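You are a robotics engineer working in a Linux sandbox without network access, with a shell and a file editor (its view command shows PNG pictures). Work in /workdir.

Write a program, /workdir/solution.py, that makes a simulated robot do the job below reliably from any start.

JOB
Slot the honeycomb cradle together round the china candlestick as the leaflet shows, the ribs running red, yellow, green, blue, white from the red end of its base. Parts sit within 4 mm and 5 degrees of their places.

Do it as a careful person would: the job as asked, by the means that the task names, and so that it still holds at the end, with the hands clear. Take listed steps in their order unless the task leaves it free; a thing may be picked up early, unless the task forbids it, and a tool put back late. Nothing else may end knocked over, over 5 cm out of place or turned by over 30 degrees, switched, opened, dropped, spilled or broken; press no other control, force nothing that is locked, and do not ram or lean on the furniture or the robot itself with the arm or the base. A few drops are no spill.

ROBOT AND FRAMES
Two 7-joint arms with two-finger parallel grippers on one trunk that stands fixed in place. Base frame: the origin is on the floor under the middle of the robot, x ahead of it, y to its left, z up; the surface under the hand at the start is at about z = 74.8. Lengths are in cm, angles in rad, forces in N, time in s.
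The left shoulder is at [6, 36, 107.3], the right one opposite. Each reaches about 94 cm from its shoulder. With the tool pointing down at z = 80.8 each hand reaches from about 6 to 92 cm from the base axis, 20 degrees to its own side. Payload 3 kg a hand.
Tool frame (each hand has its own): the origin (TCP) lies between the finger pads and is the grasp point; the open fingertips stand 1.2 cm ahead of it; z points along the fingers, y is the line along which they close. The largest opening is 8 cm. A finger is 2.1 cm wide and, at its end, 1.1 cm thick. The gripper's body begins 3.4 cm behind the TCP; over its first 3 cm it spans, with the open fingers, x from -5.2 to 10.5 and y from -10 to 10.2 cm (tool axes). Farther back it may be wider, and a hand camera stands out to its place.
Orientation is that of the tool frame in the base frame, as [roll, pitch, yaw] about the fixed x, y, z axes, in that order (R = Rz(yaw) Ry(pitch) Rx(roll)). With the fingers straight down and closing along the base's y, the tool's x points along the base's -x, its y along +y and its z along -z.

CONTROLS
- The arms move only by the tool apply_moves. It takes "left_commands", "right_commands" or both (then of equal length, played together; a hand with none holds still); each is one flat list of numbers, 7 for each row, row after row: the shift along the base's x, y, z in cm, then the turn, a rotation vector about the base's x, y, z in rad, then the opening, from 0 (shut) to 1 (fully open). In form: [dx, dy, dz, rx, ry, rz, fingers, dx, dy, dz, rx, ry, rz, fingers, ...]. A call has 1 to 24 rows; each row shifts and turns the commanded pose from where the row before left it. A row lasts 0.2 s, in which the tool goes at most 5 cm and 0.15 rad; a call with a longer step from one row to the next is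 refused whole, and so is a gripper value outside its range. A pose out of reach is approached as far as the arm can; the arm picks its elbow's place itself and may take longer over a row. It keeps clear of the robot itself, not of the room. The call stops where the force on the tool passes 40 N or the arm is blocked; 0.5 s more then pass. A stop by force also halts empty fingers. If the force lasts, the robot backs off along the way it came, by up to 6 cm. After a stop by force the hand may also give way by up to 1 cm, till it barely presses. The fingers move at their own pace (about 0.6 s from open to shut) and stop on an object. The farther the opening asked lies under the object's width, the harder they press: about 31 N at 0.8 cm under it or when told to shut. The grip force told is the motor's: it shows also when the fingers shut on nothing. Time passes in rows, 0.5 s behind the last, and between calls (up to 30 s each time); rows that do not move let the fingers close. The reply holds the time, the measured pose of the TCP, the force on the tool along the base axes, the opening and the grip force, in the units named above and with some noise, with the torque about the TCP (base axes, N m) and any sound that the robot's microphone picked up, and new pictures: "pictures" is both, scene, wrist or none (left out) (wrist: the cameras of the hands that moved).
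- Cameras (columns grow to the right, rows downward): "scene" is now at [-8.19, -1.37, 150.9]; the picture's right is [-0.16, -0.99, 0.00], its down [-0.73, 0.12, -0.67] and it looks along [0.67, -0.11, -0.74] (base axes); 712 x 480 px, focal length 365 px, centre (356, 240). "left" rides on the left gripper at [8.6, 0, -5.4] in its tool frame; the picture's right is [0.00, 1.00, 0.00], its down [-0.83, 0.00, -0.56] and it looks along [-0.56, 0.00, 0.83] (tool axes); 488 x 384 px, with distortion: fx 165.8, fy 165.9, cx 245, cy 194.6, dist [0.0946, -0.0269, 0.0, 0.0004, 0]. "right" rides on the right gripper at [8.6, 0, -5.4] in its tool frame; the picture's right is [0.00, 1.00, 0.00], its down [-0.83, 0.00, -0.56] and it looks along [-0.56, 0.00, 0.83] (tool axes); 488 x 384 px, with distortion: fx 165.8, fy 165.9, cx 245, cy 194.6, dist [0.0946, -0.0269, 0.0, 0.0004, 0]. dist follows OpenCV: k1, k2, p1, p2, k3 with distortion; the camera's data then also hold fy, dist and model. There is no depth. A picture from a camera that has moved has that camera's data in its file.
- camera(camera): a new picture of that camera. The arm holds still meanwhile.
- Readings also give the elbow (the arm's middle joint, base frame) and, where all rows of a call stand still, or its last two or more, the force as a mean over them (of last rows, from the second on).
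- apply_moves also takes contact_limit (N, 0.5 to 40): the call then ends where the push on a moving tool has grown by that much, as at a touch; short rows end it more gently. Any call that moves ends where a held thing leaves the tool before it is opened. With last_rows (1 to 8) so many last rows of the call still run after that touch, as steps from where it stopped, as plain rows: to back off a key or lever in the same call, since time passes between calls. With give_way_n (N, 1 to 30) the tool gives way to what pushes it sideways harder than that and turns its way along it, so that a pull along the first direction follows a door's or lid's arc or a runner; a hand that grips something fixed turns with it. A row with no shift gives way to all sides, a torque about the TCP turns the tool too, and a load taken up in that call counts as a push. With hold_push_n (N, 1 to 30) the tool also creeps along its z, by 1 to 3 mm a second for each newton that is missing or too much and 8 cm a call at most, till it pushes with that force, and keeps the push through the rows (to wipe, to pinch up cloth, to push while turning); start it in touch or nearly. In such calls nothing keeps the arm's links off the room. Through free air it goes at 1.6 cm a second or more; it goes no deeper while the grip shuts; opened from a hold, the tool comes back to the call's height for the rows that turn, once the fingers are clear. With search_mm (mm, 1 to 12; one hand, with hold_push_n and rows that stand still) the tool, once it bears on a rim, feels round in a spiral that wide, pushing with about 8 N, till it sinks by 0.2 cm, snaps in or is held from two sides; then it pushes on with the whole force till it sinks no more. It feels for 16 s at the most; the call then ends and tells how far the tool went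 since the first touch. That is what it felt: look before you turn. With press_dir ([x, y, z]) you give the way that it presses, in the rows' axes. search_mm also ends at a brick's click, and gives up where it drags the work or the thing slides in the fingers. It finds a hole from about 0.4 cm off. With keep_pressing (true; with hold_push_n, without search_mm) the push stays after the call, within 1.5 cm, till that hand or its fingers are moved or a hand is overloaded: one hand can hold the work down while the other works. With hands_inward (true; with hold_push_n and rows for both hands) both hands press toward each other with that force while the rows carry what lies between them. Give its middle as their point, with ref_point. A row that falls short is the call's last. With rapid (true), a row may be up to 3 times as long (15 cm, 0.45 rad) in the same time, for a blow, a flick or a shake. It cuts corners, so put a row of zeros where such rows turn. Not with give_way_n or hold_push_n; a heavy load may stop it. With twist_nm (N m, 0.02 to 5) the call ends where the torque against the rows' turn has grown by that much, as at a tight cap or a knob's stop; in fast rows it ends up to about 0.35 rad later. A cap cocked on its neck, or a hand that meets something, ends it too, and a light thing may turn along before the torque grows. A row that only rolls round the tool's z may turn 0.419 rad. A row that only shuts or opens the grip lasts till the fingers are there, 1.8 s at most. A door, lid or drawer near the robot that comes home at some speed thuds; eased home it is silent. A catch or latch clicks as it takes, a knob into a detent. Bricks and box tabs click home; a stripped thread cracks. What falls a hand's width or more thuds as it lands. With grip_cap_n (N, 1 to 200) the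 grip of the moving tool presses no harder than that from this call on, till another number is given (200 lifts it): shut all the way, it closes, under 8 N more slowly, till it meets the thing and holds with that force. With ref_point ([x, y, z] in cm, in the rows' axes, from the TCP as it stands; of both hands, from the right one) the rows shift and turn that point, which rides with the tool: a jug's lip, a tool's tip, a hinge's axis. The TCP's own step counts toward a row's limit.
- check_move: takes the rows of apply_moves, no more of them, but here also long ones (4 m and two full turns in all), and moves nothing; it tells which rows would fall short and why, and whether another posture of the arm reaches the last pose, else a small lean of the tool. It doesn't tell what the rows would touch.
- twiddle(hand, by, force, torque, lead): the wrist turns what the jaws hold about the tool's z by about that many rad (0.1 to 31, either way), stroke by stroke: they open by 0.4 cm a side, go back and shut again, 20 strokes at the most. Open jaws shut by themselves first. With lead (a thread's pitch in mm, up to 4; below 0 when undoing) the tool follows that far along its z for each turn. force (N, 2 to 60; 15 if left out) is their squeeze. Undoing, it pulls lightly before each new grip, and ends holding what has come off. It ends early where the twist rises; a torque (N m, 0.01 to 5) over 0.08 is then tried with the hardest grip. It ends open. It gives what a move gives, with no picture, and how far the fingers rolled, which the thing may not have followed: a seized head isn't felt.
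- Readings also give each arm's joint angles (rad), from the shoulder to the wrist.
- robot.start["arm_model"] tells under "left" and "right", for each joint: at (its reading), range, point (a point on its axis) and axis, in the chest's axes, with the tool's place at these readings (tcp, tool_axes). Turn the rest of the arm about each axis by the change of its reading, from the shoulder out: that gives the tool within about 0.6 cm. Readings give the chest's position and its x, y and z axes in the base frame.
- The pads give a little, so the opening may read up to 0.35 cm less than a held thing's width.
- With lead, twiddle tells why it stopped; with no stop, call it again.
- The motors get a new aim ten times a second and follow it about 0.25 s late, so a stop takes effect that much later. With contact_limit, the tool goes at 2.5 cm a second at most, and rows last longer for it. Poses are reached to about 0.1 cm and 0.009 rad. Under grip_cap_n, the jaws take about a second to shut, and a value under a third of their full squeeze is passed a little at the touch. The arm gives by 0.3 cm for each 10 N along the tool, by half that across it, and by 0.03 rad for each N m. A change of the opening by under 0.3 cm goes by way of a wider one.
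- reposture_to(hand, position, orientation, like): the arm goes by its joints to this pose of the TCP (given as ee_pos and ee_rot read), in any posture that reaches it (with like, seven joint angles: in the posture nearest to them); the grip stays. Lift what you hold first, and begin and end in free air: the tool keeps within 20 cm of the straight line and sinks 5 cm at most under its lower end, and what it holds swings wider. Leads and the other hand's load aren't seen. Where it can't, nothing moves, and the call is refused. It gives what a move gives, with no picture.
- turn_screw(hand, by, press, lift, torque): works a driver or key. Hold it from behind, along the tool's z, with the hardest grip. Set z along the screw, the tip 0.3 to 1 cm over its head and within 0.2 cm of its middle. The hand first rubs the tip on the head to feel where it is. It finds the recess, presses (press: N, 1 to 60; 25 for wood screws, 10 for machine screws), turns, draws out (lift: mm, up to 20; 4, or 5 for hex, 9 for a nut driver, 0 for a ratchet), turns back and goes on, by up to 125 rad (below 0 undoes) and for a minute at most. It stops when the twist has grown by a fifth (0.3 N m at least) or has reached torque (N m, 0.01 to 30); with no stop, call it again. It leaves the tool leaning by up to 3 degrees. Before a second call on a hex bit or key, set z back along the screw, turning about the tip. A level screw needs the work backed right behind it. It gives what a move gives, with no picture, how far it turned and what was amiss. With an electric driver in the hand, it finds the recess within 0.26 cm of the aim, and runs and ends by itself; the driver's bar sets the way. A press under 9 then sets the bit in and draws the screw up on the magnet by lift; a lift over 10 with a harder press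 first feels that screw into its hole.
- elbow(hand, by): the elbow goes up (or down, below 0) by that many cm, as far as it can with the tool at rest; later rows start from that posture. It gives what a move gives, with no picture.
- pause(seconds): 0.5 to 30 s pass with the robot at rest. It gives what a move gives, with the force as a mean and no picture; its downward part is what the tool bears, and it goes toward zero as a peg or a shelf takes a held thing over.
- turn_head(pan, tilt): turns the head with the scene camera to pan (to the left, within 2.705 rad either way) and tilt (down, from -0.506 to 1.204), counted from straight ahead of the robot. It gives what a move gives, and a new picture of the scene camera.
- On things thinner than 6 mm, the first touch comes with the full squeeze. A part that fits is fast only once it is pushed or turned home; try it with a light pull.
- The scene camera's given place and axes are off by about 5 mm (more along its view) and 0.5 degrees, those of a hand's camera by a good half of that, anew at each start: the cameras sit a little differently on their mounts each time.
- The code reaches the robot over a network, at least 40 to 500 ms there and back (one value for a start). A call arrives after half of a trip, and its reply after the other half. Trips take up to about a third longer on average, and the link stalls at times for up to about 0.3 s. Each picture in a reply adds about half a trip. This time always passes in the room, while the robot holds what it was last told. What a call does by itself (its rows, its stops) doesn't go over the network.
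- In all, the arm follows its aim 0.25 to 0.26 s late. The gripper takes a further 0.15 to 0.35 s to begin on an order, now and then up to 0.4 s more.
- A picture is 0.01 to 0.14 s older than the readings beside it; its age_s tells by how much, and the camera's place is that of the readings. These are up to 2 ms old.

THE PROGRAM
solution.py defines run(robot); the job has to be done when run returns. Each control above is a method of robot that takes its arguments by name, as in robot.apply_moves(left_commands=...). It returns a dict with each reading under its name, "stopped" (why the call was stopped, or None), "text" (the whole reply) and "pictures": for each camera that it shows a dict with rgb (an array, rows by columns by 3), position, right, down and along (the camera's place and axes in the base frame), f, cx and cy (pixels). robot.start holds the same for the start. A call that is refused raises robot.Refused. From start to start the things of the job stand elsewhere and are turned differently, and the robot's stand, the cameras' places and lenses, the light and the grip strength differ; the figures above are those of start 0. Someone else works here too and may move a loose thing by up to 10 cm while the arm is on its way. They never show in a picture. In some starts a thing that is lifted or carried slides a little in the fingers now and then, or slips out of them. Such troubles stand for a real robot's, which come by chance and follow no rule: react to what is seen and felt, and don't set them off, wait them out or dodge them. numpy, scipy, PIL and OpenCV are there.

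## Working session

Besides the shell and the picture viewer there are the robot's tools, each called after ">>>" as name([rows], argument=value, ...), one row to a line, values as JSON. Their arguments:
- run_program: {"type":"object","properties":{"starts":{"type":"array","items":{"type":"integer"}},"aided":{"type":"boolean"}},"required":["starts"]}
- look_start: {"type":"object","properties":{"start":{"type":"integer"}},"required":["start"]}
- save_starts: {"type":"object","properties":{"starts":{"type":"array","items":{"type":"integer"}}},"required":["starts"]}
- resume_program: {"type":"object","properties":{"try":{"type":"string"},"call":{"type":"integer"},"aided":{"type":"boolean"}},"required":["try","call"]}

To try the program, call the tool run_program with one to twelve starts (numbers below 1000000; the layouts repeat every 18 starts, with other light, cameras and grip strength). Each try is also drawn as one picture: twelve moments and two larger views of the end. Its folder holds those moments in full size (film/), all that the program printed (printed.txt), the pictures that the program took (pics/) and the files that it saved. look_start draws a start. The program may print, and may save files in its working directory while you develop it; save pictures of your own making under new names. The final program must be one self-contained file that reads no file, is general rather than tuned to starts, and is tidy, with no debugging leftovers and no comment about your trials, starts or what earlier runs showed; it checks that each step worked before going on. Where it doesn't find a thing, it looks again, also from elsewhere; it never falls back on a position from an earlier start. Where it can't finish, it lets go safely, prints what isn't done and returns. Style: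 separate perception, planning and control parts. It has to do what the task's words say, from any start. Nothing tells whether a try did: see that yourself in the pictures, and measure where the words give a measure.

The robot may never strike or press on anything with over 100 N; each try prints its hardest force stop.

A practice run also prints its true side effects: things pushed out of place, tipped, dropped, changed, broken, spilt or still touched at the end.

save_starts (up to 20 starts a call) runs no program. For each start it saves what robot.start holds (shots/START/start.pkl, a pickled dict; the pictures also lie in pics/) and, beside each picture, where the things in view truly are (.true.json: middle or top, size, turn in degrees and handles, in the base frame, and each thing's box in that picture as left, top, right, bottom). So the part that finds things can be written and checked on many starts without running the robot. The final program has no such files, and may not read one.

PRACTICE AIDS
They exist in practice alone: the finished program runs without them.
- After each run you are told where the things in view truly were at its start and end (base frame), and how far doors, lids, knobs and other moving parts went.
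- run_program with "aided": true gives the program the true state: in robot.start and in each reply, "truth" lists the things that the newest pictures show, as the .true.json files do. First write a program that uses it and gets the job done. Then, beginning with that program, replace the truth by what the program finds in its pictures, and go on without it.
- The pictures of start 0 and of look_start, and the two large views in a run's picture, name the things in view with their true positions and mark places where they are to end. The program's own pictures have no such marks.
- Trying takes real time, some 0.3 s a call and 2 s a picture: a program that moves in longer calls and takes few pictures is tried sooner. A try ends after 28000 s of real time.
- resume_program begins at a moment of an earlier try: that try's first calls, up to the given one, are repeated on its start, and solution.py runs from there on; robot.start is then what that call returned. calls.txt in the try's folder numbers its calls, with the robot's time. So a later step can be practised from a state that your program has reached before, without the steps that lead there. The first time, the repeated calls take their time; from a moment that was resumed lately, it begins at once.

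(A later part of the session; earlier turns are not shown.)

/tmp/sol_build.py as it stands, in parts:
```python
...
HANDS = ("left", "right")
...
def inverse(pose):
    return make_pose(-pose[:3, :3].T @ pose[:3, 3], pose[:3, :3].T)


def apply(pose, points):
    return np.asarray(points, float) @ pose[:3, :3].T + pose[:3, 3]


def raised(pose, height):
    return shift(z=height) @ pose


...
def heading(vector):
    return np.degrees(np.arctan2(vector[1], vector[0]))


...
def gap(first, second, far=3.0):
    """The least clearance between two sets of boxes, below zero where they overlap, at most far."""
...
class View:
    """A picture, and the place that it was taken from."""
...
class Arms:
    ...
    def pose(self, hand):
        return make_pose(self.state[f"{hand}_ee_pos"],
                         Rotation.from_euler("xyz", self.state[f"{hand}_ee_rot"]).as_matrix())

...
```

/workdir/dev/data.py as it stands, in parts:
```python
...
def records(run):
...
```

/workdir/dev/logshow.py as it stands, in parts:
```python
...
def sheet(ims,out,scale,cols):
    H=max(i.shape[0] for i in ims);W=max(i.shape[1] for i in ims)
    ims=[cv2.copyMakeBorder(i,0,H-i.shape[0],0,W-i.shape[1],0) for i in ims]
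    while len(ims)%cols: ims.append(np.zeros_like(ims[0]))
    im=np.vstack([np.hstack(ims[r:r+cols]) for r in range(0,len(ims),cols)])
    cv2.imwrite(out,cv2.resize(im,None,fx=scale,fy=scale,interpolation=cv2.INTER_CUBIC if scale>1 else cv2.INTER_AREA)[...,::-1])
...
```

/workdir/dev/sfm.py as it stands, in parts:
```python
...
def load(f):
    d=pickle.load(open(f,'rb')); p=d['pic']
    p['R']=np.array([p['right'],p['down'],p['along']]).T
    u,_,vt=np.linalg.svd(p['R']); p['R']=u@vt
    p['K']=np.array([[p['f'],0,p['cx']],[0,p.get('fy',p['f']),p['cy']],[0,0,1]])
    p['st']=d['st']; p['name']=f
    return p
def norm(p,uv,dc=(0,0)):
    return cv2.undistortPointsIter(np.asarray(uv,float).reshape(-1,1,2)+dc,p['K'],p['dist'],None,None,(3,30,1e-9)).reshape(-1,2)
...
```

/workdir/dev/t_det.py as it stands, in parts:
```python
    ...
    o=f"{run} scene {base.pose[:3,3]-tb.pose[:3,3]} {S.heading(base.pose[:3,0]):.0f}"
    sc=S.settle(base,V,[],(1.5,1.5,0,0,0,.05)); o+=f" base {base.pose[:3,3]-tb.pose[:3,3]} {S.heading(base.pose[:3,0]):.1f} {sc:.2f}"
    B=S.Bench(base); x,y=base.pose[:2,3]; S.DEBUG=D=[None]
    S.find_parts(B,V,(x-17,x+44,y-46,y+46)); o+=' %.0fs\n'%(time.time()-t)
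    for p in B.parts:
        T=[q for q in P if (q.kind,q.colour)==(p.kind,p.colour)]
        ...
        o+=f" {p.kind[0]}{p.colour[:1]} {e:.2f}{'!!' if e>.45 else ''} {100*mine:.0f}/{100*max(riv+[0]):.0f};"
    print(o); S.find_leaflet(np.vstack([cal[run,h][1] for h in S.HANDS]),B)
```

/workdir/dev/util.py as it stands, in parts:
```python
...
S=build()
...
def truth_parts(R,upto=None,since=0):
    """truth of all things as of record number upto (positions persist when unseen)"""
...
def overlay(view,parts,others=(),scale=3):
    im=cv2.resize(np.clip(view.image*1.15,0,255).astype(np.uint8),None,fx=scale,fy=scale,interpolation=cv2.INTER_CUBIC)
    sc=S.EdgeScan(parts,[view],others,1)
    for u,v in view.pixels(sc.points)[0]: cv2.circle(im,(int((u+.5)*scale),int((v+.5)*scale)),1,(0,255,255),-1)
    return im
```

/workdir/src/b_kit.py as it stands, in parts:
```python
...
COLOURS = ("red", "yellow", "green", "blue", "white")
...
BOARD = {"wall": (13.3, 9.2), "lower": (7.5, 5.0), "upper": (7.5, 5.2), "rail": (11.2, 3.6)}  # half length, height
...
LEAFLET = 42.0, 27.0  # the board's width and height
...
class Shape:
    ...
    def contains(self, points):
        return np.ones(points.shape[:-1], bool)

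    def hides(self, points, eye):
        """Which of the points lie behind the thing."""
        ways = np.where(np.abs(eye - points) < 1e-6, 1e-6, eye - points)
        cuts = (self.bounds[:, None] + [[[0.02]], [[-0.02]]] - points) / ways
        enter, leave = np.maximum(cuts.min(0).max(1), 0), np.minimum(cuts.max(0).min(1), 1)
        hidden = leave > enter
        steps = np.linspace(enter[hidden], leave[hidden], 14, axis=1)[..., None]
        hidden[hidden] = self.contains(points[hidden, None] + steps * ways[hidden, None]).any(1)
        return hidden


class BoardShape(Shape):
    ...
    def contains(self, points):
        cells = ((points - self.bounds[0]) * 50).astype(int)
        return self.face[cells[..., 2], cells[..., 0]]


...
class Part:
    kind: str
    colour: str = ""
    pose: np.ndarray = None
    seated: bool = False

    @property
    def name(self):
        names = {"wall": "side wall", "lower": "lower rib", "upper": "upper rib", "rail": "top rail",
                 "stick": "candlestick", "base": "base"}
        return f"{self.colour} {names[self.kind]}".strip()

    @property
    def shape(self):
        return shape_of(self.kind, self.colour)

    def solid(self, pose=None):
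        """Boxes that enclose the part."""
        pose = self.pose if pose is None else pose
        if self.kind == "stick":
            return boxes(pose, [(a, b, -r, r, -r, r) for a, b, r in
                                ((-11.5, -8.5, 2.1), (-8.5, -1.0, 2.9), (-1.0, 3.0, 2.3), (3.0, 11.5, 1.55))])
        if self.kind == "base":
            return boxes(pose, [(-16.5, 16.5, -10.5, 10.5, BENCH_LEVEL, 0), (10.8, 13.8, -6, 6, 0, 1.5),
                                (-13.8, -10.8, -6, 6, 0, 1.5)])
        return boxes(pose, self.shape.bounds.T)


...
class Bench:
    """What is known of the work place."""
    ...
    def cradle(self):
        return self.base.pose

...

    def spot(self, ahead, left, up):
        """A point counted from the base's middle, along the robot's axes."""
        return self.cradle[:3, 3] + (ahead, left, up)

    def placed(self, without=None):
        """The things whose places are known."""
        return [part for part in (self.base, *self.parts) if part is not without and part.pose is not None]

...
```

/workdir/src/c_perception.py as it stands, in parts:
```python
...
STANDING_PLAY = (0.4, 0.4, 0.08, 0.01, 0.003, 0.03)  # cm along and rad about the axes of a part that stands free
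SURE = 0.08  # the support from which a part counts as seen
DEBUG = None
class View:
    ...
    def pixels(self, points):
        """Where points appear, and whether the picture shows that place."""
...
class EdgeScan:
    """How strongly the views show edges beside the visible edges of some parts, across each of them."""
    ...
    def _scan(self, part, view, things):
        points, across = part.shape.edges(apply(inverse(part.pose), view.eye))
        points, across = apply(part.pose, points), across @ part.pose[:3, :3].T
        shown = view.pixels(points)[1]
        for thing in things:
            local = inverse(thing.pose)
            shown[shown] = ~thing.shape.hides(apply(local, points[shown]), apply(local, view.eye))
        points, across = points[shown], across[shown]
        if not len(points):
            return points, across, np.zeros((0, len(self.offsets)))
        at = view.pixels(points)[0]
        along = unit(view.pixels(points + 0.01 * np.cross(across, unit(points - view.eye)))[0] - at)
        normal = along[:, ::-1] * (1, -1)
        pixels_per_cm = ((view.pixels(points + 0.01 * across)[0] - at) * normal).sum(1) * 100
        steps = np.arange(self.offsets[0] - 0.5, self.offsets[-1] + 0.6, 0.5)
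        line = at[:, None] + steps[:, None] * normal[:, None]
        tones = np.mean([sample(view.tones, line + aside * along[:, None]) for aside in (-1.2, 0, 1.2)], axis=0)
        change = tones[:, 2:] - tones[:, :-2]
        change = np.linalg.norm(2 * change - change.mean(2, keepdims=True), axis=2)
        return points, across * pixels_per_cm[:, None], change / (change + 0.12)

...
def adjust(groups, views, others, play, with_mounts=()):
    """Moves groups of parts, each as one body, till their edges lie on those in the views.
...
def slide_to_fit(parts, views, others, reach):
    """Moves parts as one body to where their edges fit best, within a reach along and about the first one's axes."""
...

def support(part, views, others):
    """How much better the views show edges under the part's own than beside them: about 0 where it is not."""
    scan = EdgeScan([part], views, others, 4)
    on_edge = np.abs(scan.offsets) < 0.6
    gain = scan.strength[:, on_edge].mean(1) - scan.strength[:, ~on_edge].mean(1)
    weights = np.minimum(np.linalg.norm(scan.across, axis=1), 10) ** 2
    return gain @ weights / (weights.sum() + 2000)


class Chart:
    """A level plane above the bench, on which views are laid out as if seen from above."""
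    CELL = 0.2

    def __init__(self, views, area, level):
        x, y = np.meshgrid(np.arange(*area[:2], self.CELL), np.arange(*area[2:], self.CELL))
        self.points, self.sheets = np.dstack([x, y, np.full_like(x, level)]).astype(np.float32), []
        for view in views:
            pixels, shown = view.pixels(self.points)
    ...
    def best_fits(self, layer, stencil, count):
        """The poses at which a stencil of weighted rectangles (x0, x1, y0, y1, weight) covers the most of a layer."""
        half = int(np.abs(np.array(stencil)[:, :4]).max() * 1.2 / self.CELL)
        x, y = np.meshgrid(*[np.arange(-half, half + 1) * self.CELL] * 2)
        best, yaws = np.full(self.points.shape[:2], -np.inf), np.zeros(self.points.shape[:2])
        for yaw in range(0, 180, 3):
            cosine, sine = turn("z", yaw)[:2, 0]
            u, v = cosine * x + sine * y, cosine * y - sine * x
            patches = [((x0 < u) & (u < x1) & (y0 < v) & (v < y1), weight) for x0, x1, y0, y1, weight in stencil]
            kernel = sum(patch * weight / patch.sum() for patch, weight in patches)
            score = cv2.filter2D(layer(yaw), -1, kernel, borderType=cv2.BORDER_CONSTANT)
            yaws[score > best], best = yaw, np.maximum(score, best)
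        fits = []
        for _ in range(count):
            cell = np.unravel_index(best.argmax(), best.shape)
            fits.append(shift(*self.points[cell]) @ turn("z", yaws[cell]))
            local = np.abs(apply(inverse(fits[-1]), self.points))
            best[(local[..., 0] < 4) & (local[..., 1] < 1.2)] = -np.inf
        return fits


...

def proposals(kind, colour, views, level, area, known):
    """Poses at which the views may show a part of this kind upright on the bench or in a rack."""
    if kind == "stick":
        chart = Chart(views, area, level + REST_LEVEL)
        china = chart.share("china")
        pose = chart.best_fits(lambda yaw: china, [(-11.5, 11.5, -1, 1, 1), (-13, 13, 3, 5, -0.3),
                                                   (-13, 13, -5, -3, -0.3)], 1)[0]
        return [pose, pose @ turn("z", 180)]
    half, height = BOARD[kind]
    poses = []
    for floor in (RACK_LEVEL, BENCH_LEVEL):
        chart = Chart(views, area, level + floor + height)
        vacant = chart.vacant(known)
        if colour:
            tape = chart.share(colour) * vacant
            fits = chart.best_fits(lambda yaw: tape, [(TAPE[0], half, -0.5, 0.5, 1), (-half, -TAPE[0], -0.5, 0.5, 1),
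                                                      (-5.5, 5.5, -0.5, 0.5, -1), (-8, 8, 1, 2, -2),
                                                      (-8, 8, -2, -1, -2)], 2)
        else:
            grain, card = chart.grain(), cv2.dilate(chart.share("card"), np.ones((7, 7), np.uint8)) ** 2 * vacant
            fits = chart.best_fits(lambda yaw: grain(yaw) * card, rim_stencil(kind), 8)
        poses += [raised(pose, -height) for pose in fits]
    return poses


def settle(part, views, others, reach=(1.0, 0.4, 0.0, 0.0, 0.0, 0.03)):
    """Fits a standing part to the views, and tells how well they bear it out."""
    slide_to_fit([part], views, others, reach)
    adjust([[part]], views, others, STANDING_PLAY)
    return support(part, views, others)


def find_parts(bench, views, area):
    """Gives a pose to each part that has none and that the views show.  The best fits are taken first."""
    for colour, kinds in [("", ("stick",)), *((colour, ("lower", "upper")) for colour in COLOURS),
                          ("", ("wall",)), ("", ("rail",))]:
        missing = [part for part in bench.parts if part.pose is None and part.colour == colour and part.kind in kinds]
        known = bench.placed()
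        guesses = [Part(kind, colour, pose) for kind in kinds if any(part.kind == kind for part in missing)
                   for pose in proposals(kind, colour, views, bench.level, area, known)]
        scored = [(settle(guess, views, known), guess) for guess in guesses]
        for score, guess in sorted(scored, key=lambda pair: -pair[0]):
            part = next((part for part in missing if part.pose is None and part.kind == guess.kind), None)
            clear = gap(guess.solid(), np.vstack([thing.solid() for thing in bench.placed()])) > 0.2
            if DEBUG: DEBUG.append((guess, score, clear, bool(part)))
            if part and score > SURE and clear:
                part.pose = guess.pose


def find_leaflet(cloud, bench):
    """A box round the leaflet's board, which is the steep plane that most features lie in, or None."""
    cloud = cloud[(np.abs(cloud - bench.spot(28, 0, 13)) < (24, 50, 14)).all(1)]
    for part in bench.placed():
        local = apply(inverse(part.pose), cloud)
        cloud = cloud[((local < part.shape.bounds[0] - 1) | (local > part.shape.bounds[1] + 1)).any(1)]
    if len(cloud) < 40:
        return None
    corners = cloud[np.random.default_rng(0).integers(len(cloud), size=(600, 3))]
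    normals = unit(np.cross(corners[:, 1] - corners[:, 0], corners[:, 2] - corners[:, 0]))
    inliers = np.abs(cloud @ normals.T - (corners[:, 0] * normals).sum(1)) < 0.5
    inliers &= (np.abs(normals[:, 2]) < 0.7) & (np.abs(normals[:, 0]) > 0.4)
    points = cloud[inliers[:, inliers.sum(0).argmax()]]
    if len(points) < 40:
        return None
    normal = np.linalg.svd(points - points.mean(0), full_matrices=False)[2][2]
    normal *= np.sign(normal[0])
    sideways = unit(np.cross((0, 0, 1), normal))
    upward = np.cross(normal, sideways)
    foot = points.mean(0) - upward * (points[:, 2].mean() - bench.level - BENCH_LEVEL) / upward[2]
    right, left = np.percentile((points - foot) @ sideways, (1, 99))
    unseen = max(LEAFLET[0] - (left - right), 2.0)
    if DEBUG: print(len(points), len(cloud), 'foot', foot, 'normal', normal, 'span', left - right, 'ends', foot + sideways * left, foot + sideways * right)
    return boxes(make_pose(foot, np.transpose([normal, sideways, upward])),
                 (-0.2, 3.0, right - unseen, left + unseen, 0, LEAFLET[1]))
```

```bash
cd /workdir && python3 - <<'EOF'
s=open('src/b_kit.py').read()
s=s.replace('''        steps = np.linspace(enter[hidden], leave[hidden], 14, axis=1)[..., None]
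        hidden[hidden] = self.contains(points[hidden, None] + steps * ways[hidden, None]).any(1)
        return hidden
''','''        if hidden.any():
            steps = enter[hidden, None] + (leave - enter)[hidden, None] * np.arange(14) / 13
            hidden[hidden] = self.contains(points[hidden, None] + steps[..., None] * ways[hidden, None]).any(1)
        return hidden
''')
open('src/b_kit.py','w').write(s)
s=open('src/c_perception.py').read()
s=s.replace('''        for thing in things:
            local = inverse(thing.pose)
''','''        for thing in things:
            if not shown.any():
                break
            local = inverse(thing.pose)
''')
s=s.replace("kernel = sum(patch * weight / patch.sum() for patch, weight in patches)","kernel = sum(patch * np.float32(weight / patch.sum()) for patch, weight in patches)")
a=s.index('def support('); b=s.index('class Chart:')
s=s[:a]+'''def evidence(part, views, others):
    """How much better the views show edges under the part's own than beside them, summed, and how much they show."""
    scan = EdgeScan([part], views, others, 4)
    on_edge = np.abs(scan.offsets) < 0.6
    gain = scan.strength[:, on_edge].mean(1) - scan.strength[:, ~on_edge].mean(1)
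    weights = np.minimum(np.linalg.norm(scan.across, axis=1) / 10, 1) ** 2
    return gain @ weights, weights.sum()


def support(part, views, others):
    """How well the views bear out a part's pose: about 0 where it is not."""
    gain, amount = evidence(part, views, others)
    return gain / (amount + 20)


def best_views(part, views, count=6):
    """The views that show the part largest."""
    points = apply(part.pose, part.shape.points[::7])
    return sorted(views, key=lambda view: -view.pixels(points)[1] @ np.linalg.norm(points - view.eye, axis=1) ** -2)[:count]


'''+s[b:]
a=s.index('def settle('); b=s.index('def find_leaflet(')
s=s[:a]+'''def settle(part, views, others, reach=(1.0, 0.4, 0.0, 0.0, 0.0, 0.03)):
    """Fits a standing part to the views, and tells how well they bear it out."""
    views = best_views(part, views)
    slide_to_fit([part], views, others, reach)
    adjust([[part]], views, others, STANDING_PLAY)
    return support(part, views, others)


def find_parts(bench, views, area, kinds):
    """Gives a pose to each part of these kinds that has none and that the views show, the best fits first."""
    wanted = [part for kind in kinds for part in bench.parts if part.kind == kind and part.pose is None]
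    for _, alike in itertools.groupby(sorted(wanted, key=lambda part: part.colour), lambda part: part.colour or part.kind):
        alike, known = list(alike), bench.placed()
        guesses = [replace(alike[0], pose=pose) for pose in proposals(alike[0], views, bench.level, area, known)]
        scored = sorted(((settle(guess, views, known), guess) for guess in guesses), key=lambda pair: -pair[0])
        for score, guess in scored:
            clear = gap(guess.solid(), np.vstack([thing.solid() for thing in bench.placed()])) > -0.3
            if DEBUG: DEBUG.append((guess, score))
            if alike and score > SURE and clear:
                alike.pop(0).pose = guess.pose


def sort_ribs(bench, views):
    """Tells lower from upper ribs by their cut-outs.  In doubt, a rib is taken to be like those next to it."""
    ribs = [part for part in bench.parts if part.colour]

    def lowerness(rib):
        trials = [Part(kind, rib.colour, raised(rib.pose, BOARD[rib.kind][1] - BOARD[kind][1])) for kind in ("lower", "upper")]
        return np.subtract(*(evidence(trial, best_views(rib, views), bench.placed(rib))[0] for trial in trials))

    own = {rib: lowerness(rib) for rib in ribs}
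    votes = {rib: own[rib] + 0.3 * sum(own[other] for other in ribs if other is not rib
                                       and np.linalg.norm(other.pose[:3, 3] - rib.pose[:3, 3]) < 8) for rib in ribs}
    if DEBUG: print('lowerness', np.array([sorted(own[r] for r in ribs if r.colour == c) for c in COLOURS]).T.round())
    for colour in COLOURS:
        lower, upper = (rib for rib in ribs if rib.colour == colour)
        tops = sorted((raised(rib.pose, BOARD[rib.kind][1]) for rib in (lower, upper)),
                      key=lambda top, order=iter((lower, upper)): -votes[next(order)])
        for rib, top in zip((lower, upper), tops):
            rib.pose = raised(top, -BOARD[rib.kind][1])


'''+s[b:]
s=s.replace('''def proposals(kind, colour, views, level, area, known):
    """Poses at which the views may show a part of this kind upright on the bench or in a rack."""
''','''def proposals(part, views, level, area, known):
    """Poses at which the views may show a part like this one, upright on the bench or in a rack."""
    kind, colour = part.kind, part.colour
''')
s=s.replace("unseen = max(LEAFLET[0] - (left - right), 2.0)","unseen = max(LEAFLET[0] - (left - right) - 2.0, 3.0)")
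s=s.replace('''        lower, upper = (rib for rib in ribs if rib.colour == colour)
        tops = sorted((raised(rib.pose, BOARD[rib.kind][1]) for rib in (lower, upper)),
                      key=lambda top, order=iter((lower, upper)): -votes[next(order)])
        for rib, top in zip((lower, upper), tops):
            rib.pose = raised(top, -BOARD[rib.kind][1])
''','''        lower, upper = (rib for rib in ribs if rib.colour == colour)
        if votes[lower] < votes[upper]:
            lower.pose, upper.pose = raised(upper.pose, 0.2), raised(lower.pose, -0.2)
''')
s+='''

def read_bench(bench, views):
    """Finds all parts in both hands' views, and fits the parts and the cameras' mounts to each other."""
    everything = [view for hand in HANDS for view in views[hand]]
    settle(bench.base, everything, [], (1.5, 1.5, 0.3, 0.0, 0.0, 0.05))
    for kinds in (("stick", "lower", "upper"), ("wall",), ("rail",)):
        find_parts(bench, everything, bench.area, kinds)
        if kinds[0] != "wall":
            adjust([[part] for part in bench.placed()], everything, [], (0.5, 0.5, 0.4, 0.01, 0.005, 0.03), views.values())
    if all(part.pose is not None for part in bench.parts if part.colour):
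        sort_ribs(bench, everything)
'''
open('src/c_perception.py','w').write(s)
s=open('src/b_kit.py').read()
s=s.replace('''    def spot(self''','''    @property
    def area(self):
        """The bench's top, from and to along x and along y."""
        return (*self.cradle[0, 3] + (-17, 44), *self.cradle[1, 3] + (-46, 46))

    def spot(self''')
open('src/b_kit.py','w').write(s)
s=open('dev/t_det.py').read()
a=s.index("    sc=S.settle"); b=s.index("    for p in B.parts")
s=s[:a]+'''    B=S.Bench(base); S.DEBUG=D=[None]; S.read_bench(B,VV)
    o+=f" base {base.pose[:3,3]-tb.pose[:3,3]} {S.heading(base.pose[:3,0]):.1f}"+' %.0fs\\n'%(time.time()-t)
'''+s[b:]
a=s.index("        mine="); b=s.index("    print(o)")
s=s[:a]+'''        riv=[d[1] for d in D[1:] if d[0].colour==p.colour and (p.colour or d[0].kind==p.kind) and S.gap(d[0].solid(),p.solid())<0 and np.linalg.norm(d[0].pose-p.pose)>.7]
        mine=[d[1] for d in D[1:] if d[0].colour==p.colour and np.linalg.norm(d[0].pose-p.pose)<=.7]
        o+=f" {p.kind[0]}{p.colour[:1]} {e:.2f}{'!!' if e>.45 else ''} {100*max(mine+[0]):.0f}/{100*max(riv+[0]):.0f};"
'''+s[b:].replace("; S.find_leaflet","; S.DEBUG=None; S.find_leaflet")
open('dev/t_det.py','w').write(s)
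EOF
export OMP_NUM_THREADS=1 OPENBLAS_NUM_THREADS=1
python3 dev/t_det.py 008_start{2,3,5,6,10} >/tmp/o1 & python3 dev/t_det.py 008_start{9,11,12,13,16} >/tmp/o2; wait; cat /tmp/o1 /tmp/o2
```

```text
Traceback (most recent call last):
  File "/workdir/dev/t_det.py", line 10, in <module>
    B=S.Bench(base); S.DEBUG=D=[None]; S.read_bench(B,VV)
                                       ~~~~~~~~~~~~^^^^^^
  File "/tmp/sol_build.py", line 740, in read_bench
    settle(bench.base, everything, [], (1.5, 1.5, 0.3, 0.0, 0.0, 0.05))
    ~~~~~~^^^^^^^^^^^^^^^^^^^^^^^^^^^^^^^^^^^^^^^^^^^^^^^^^^^^^^^^^^^^^
  File "/tmp/sol_build.py", line 672, in settle
    views = best_views(part, views)
  File "/tmp/sol_build.py", line 558, in best_views
    return sorted(views, key=lambda view: -view.pixels(points)[1] @ np.linalg.norm(points - view.eye, axis=1) ** -2)[:count]
           ~~~~~~^^^^^^^^^^^^^^^^^^^^^^^^^^^^^^^^^^^^^^^^^^^^^^^^^^^^^^^^^^^^^^^^^^^^^^^^^^^^^^^^^^^^^^^^^^^^^^^^^^^
  File "/tmp/sol_build.py", line 558, in <lambda>
    return sorted(views, key=lambda view: -view.pixels(points)[1] @ np.linalg.norm(points - view.eye, axis=1) ** -2)[:count]
                                          ^^^^^^^^^^^^^^^^^^^^^^^
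TypeError: The numpy boolean negative, the `-` operator, is not supported, use the `~` operator or the logical_not function instead.
Traceback (most recent call last):
  File "/workdir/dev/t_det.py", line 10, in <module>
    B=S.Bench(base); S.DEBUG=D=[None]; S.read_bench(B,VV)
                                       ~~~~~~~~~~~~^^^^^^
  File "/tmp/sol_build.py", line 740, in read_bench
    settle(bench.base, everything, [], (1.5, 1.5, 0.3, 0.0, 0.0, 0.05))
    ~~~~~~^^^^^^^^^^^^^^^^^^^^^^^^^^^^^^^^^^^^^^^^^^^^^^^^^^^^^^^^^^^^^
  File "/tmp/sol_build.py", line 672, in settle
    views = best_views(part, views)
  File "/tmp/sol_build.py", line 558, in best_views
    return sorted(views, key=lambda view: -view.pixels(points)[1] @ np.linalg.norm(points - view.eye, axis=1) ** -2)[:count]
           ~~~~~~^^^^^^^^^^^^^^^^^^^^^^^^^^^^^^^^^^^^^^^^^^^^^^^^^^^^^^^^^^^^^^^^^^^^^^^^^^^^^^^^^^^^^^^^^^^^^^^^^^^
  File "/tmp/sol_build.py", line 558, in <lambda>
    return sorted(views, key=lambda view: -view.pixels(points)[1] @ np.linalg.norm(points - view.eye, axis=1) ** -2)[:count]
                                          ^^^^^^^^^^^^^^^^^^^^^^^
TypeError: The numpy boolean negative, the `-` operator, is not supported, use the `~` operator or the logical_not function instead.
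```

```bash
cd /workdir && python3 - <<'EOF'
s=open('src/c_perception.py').read()
s=s.replace('''    return sorted(views, key=lambda view: -view.pixels(points)[1] @ np.linalg.norm(points - view.eye, axis=1) ** -2)[:count]
''','''    sizes = [view.pixels(points)[1] @ np.linalg.norm(points - view.eye, axis=1) ** -2 for view in views]
    return [views[k] for k in np.argsort(sizes)[::-1][:count]]
''')
open('src/c_perception.py','w').write(s)
EOF
export OMP_NUM_THREADS=1 OPENBLAS_NUM_THREADS=1
python3 dev/t_det.py 008_start{2,3,5,6,10} >/tmp/o1 & python3 dev/t_det.py 008_start{9,11,12,13,16} >/tmp/o2; wait; cat /tmp/o1 /tmp/o2
```

```text
008_start2 scene [ 0.5 -0.1  0. ] -90 base [ 0.02  0.04 -0.  ] -90.1 64s
 w 0.15 17/13; w 0.17 16/13; lr 0.12 22/16; ly 0.17 17/14; lg 0.08 16/10; lb 0.15 16/14; lw 0.13 19/10; s 0.17 18/2; ur 0.03 16/14; uy 0.23 12/9; green upper rib MISSING; ub 0.10 9/8; uw 0.22 12/9; r 0.17 16/13; r 0.14 14/13;
lowerness [[ -9. -35. -24. -27.  -9.]
 [ 10.  25.  57.  34.  16.]]
008_start3 scene [-0.4 -0.1  0. ] -90 base [0.02 0.05 0.02] -90.0 60s
 w 0.19 16/12; w 0.27 15/12; lr 0.11 21/15; ly 0.18 14/0; lg 0.04 18/14; lb 0.13 15/12; lw 0.13 18/10; s 0.08 17/1; ur 0.11 19/16; uy 0.27 12/9; ug 0.06 10/9; ub 0.09 15/12; uw 0.20 16/0; r 0.12 24/19; r 0.18 22/19;
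lowerness [[-27. -34. -31. -40. -10.]
 [ 12.  36.  66.  38.  23.]]
008_start5 scene [-0.1  0.5  0. ] -90 base [ 0.01  0.04 -0.01] -90.0 54s
 w 0.11 20/16; w 0.14 20/15; lr 0.08 26/0; ly 0.11 19/0; lg 0.07 23/0; lb 0.13 20/0; lw 0.07 25/12; s 0.13 19/1; ur 0.06 18/18; uy 0.21 14/12; ug 0.07 11/9; ub 0.04 13/0; uw 0.14 16/11; r 0.09 20/17; r 0.14 19/16;
lowerness [[-21. -28. -16. -31.  -7.]
 [ 18.  40.  52.  40.  23.]]
008_start6 scene [-0.3  0.7  0. ] -90 base [0.02 0.05 0.03] -90.1 49s
 w 0.21 19/15; w 0.15 19/15; lr 0.04 27/19; ly 0.12 20/0; lg 0.03 20/14; lb 0.12 21/14; lw 0.07 24/12; s 0.03 17/2; ur 0.08 17/14; uy 0.14 12/8; ug 0.07 10/9; ub 0.14 13/10; uw 0.09 14/10; r 0.09 24/16; r 0.13 20/17;
lowerness [[-19. -39. -13. -37.  -9.]
 [ 10.  30.  16.  30.  14.]]
008_start10 scene [-1.1 -1.1  0. ] -90 base [-0.01 -0.02  0.21] -89.9 62s
 w 0.28 15/11; w 0.33 14/11; lr 0.23 20/0; ly 0.43 16/12; lg 0.23 16/0; lb 0.30 14/0; lw 0.18 17/0; s 0.20 19/1; ur 0.17 20/0; uy 0.05 13/11; ug 0.22 10/0; ub 0.27 12/10; uw 0.33 16/12; r 0.37 15/12; r 0.29 13/10;
lowerness [[-19. -24. -20. -50.  -6.]
 [  7.  30.  50.  31.  19.]]
008_start9 scene [0.7 0.3 0. ] -90 base [0.01 0.07 0.06] -90.1 68s
 w 0.18 15/12; w 0.16 13/11; lr 0.09 17/13; ly 0.10 15/12; lg 0.06 16/11; lb 0.17 14/0; lw 0.18 16/9; s 0.13 16/2; ur 0.06 17/14; uy 0.22 11/0; ug 0.05 8/0; ub 0.45!! 12/0; uw 0.26 12/10; r 0.16 14/12; r 0.20 12/10;
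lowerness [[-25. -40. -28. -38. -13.]
 [ 18.  41.  51.  19.  24.]]
008_start11 scene [0.1 0.5 0. ] -90 base [-0.01  0.04  0.08] -90.0 61s
 w 0.35 17/13; w 0.11 16/11; lr 0.04 22/16; ly 0.08 19/0; lg 0.10 20/14; lb 0.26 15/11; lw 0.10 19/10; s 0.06 20/2; ur 0.08 19/15; uy 0.12 14/8; ug 0.06 11/9; ub 0.03 16/0; uw 0.11 13/0; r 0.04 23/0; r 0.12 16/14;
lowerness [[-30. -34. -28. -41. -10.]
 [ 10.  35.  61.  39.  21.]]
008_start12 scene [ 0.5 -0.1  0. ] -90 base [0.   0.05 0.06] -90.0 54s
 w 0.08 20/15; w 0.11 20/15; lr 0.04 24/18; ly 0.05 20/0; lg 0.05 21/15; lb 0.12 21/14; lw 0.14 24/13; s 0.03 19/1; ur 0.04 19/16; uy 0.13 12/10; ug 0.07 10/9; ub 0.14 16/13; uw 0.18 17/11; r 0.06 19/16; r 0.13 19/15;
lowerness [[-28. -39. -31. -47. -13.]
 [ 21.  36.  59.  39.  18.]]
008_start13 scene [-0.1  0.7  0. ] -90 base [0.01 0.03 0.02] -90.0 48s
 w 0.17 18/14; w 0.11 17/14; lr 0.05 22/15; ly 0.12 19/0; lg 0.04 21/13; lb 0.10 18/0; lw 0.05 23/13; s 0.07 20/1; ur 0.04 19/18; uy 0.14 13/11; ug 0.11 9/0; ub 0.06 13/11; uw 0.21 17/12; r 0.09 19/15; r 0.08 17/16;
lowerness [[ -7. -33. -22. -30. -10.]
 [ 13.  35.  50.  29.  13.]]
008_start16 scene [0.1 0.1 0. ] -90 base [0.   0.08 0.06] -90.0 61s
 w 0.16 17/14; w 0.14 17/13; lr 0.05 22/0; ly 0.05 15/0; lg 0.05 18/0; lb 0.16 14/0; lw 0.07 19/0; s 0.03 13/1; ur 0.17 15/13; uy 0.34 11/0; ug 0.25 10/0; ub 0.14 13/0; uw 0.23 15/0; r 0.16 16/13; r 0.10 14/13;
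```

```bash
cd /workdir && python3 - <<'EOF'
s=open('src/c_perception.py').read()
a=s.index('def find_parts('); b=s.index('def sort_ribs(')
s=s[:a]+'''def find_parts(bench, views, area, wanted):
    """Gives a pose to each of the wanted parts that the views show, the best fits first."""
    def looks(part):
        return part.colour or part.kind

    for _, alike in itertools.groupby(sorted(wanted, key=looks), looks):
        alike, known = list(alike), bench.placed()
        guesses = [Part(kind, alike[0].colour, pose) for pose in proposals(alike[0], views, bench.level, area, known)
                   for kind in sorted({part.kind for part in alike})]
        scored = sorted(((settle(guess, views, known), guess) for guess in guesses), key=lambda pair: -pair[0])
        for score, guess in scored:
            part = next((part for part in alike if part.pose is None and part.kind == guess.kind), None)
            if DEBUG: DEBUG.append((guess, score))
            if part and score > SURE and gap(guess.solid(), np.vstack([p.solid() for p in bench.placed()])) > -0.3:
                part.pose = guess.pose


'''+s[b:]
a=s.index('def read_bench(')
s=s[:a]+'''def read_bench(bench, views):
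    """Finds the parts in both hands' views, and fits the parts and the cameras' mounts to each other."""
    everything = [view for hand in HANDS for view in views[hand]]

    def find(*kinds):
        find_parts(bench, everything, bench.area, [p for p in bench.parts if p.kind in kinds and p.pose is None])

    def fit_all():
        adjust([[part] for part in bench.placed()], everything, [], (0.5, 0.5, 0.4, 0.01, 0.005, 0.03), views.values())

    settle(bench.base, everything, [], (1.5, 1.5, 0.3, 0.0, 0.0, 0.05))
    find("stick", "lower", "upper")
    fit_all()
    if all(part.pose is not None for part in bench.parts if part.colour):
        sort_ribs(bench, everything)
    fit_all()
    find("wall")
    find("rail")
    fit_all()
'''
open('src/c_perception.py','w').write(s)
EOF
export OMP_NUM_THREADS=1 OPENBLAS_NUM_THREADS=1
python3 dev/t_det.py 008_start{2,3,5,10} >/tmp/o1 & python3 dev/t_det.py 008_start{9,11,16} 007_start1 >/tmp/o2; wait; cat /tmp/o1 /tmp/o2
```

```text
lowerness [[-23. -35. -27. -39.  -7.]
 [ 15.  33.  57.  34.  22.]]
008_start2 scene [ 0.5 -0.1  0. ] -90 base [ 0.02  0.04 -0.02] -90.1 71s
 w 0.14 17/13; w 0.18 16/13; lr 0.13 22/16; ly 0.18 17/14; lg 0.10 16/10; lb 0.16 16/14; lw 0.13 19/11; s 0.18 18/2; ur 0.07 22/14; uy 0.22 18/12; ug 0.11 12/11; ub 0.16 13/9; uw 0.22 15/11; r 0.18 16/13; r 0.15 14/13;
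lowerness [[-16. -38. -24. -28.  -8.]
 [ 11.  25.  59.  33.  14.]]
008_start3 scene [-0.4 -0.1  0. ] -90 base [0.02 0.05 0.02] -90.0 51s
 w 0.18 16/12; w 0.28 15/12; lr 0.10 21/15; ly 0.18 14/8; lg 0.03 18/14; lb 0.13 15/12; lw 0.16 18/10; s 0.07 17/1; ur 0.11 21/16; uy 0.28 17/9; ug 0.06 13/9; ub 0.09 18/12; uw 0.19 17/12; r 0.12 24/19; r 0.17 22/19;
lowerness [[-28. -37. -30. -40. -10.]
 [ 13.  36.  65.  38.  22.]]
008_start5 scene [-0.1  0.5  0. ] -90 base [ 0.01  0.03 -0.02] -90.0 52s
 w 0.13 20/15; w 0.11 20/16; lr 0.08 26/0; ly 0.11 19/0; lg 0.07 23/0; lb 0.13 20/0; lw 0.07 25/14; s 0.13 19/1; ur 0.07 24/18; uy 0.20 19/12; ug 0.06 15/9; ub 0.04 20/0; uw 0.15 17/12; r 0.09 20/17; r 0.14 19/16;
lowerness [[-21. -38. -29. -49.  -7.]
 [ 16.  29.  29.  29.  13.]]
008_start10 scene [-1.1 -1.1  0. ] -90 base [-0.01  0.    0.11] -89.9 61s
 w 0.32 15/11; w 0.29 14/10; lr 0.19 20/0; ly 0.41 16/12; lg 0.19 16/0; lb 0.26 14/0; lw 0.13 17/0; s 0.14 19/1; ur 0.09 24/0; uy 0.06 19/0; ug 0.14 14/13; ub 0.20 20/0; uw 0.37 18/15; r 0.23 13/10; r 0.35 12/10;
lowerness [[-20. -27. -19. -22.  -3.]
 [ 10.  30.  51.  29.  19.]]
008_start9 scene [0.7 0.3 0. ] -90 base [0.01 0.07 0.06] -90.1 69s
 w 0.21 15/12; w 0.16 13/11; lr 0.11 17/13; ly 0.11 15/12; lg 0.08 16/11; lb 0.17 14/0; lw 0.21 16/9; s 0.13 16/2; ur 0.09 20/15; uy 0.21 15/0; ug 0.08 11/10; ub 0.13 16/12; uw 0.31 12/10; r 0.17 14/12; r 0.20 12/10;
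lowerness [[-26. -39. -28. -29. -13.]
 [ 18.  42.  53.  37.  26.]]
008_start11 scene [0.1 0.5 0. ] -90 base [-0.    0.04  0.07] -90.0 54s
 w 0.34 17/13; w 0.12 16/12; lr 0.04 22/16; ly 0.07 19/0; lg 0.10 20/14; lb 0.15 15/0; lw 0.09 19/10; s 0.07 20/2; ur 0.06 24/16; uy 0.12 20/8; ug 0.05 15/8; ub 0.09 20/13; uw 0.11 16/0; r 0.03 24/0; r 0.12 16/14;
lowerness [[ -7. -33. -22. -35. -11.]
 [ 13.  35.  47.  26.  13.]]
008_start16 scene [0.1 0.1 0. ] -90 base [0.01 0.08 0.05] -90.0 55s
 w 0.15 17/14; w 0.15 17/13; lr 0.06 22/0; ly 0.05 15/0; lg 0.04 18/0; lb 0.13 14/0; lw 0.06 19/0; s 0.05 13/1; ur 0.17 15/13; uy 0.25 17/0; ug 0.25 12/8; ub 0.15 13/0; uw 0.23 15/13; r 0.16 16/12; r 0.11 14/13;
lowerness [[-26. -31. -15. -39.  -8.]
 [ 42.  63.  62.  40.  19.]]
007_start1 scene [0.1 1.1 0. ] -90 base [-0.01  0.04  0.03] -90.0 60s
 w 0.17 19/13; w 0.11 16/13; lr 0.07 25/15; ly 0.07 24/14; lg 0.03 21/10; lb 0.08 21/8; lw 0.06 27/13; s 0.09 18/1; ur 0.10 12/9; uy 0.10 17/12; ug 0.12 14/8; ub 0.07 17/8; uw 0.05 16/9; r 0.13 17/13; r 1.07!! 13/11;
```

```bash
cd /workdir && cat > dev/t_ov.py <<'EOF'
import sys,time; sys.path.insert(0,'/workdir/dev')
from util import *
from logshow import sheet
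cal=pickle.load(open('/workdir/dev/cal2.pkl','rb')); run=sys.argv[1]
R=records(run); ims=[]
for a in sys.argv[2:]:
    tag,k=a.split(':'); n=[i for i,r in enumerate(R) if r['tag']==tag][int(k)]; r=R[n]
    P=truth_parts(R,n+1); v=S.View(r['pic'],r['tool'],r['width'],cal[run,r['cam']][0])
    x0,y0=94,70
    a=overlay(v,P); b=cv2.resize(np.clip(v.image*1.15,0,255).astype(np.uint8),None,fx=3,fy=3,interpolation=cv2.INTER_CUBIC)
    ims+=[i[3*y0:3*(y0+230),3*x0:3*(x0+300)] for i in (b,a)]
sheet(ims,'/workdir/v/a.png',1.0,2)
EOF
python3 dev/t_ov.py 008_start5 inspect:20 verify:21
```

```text
(no output)
```

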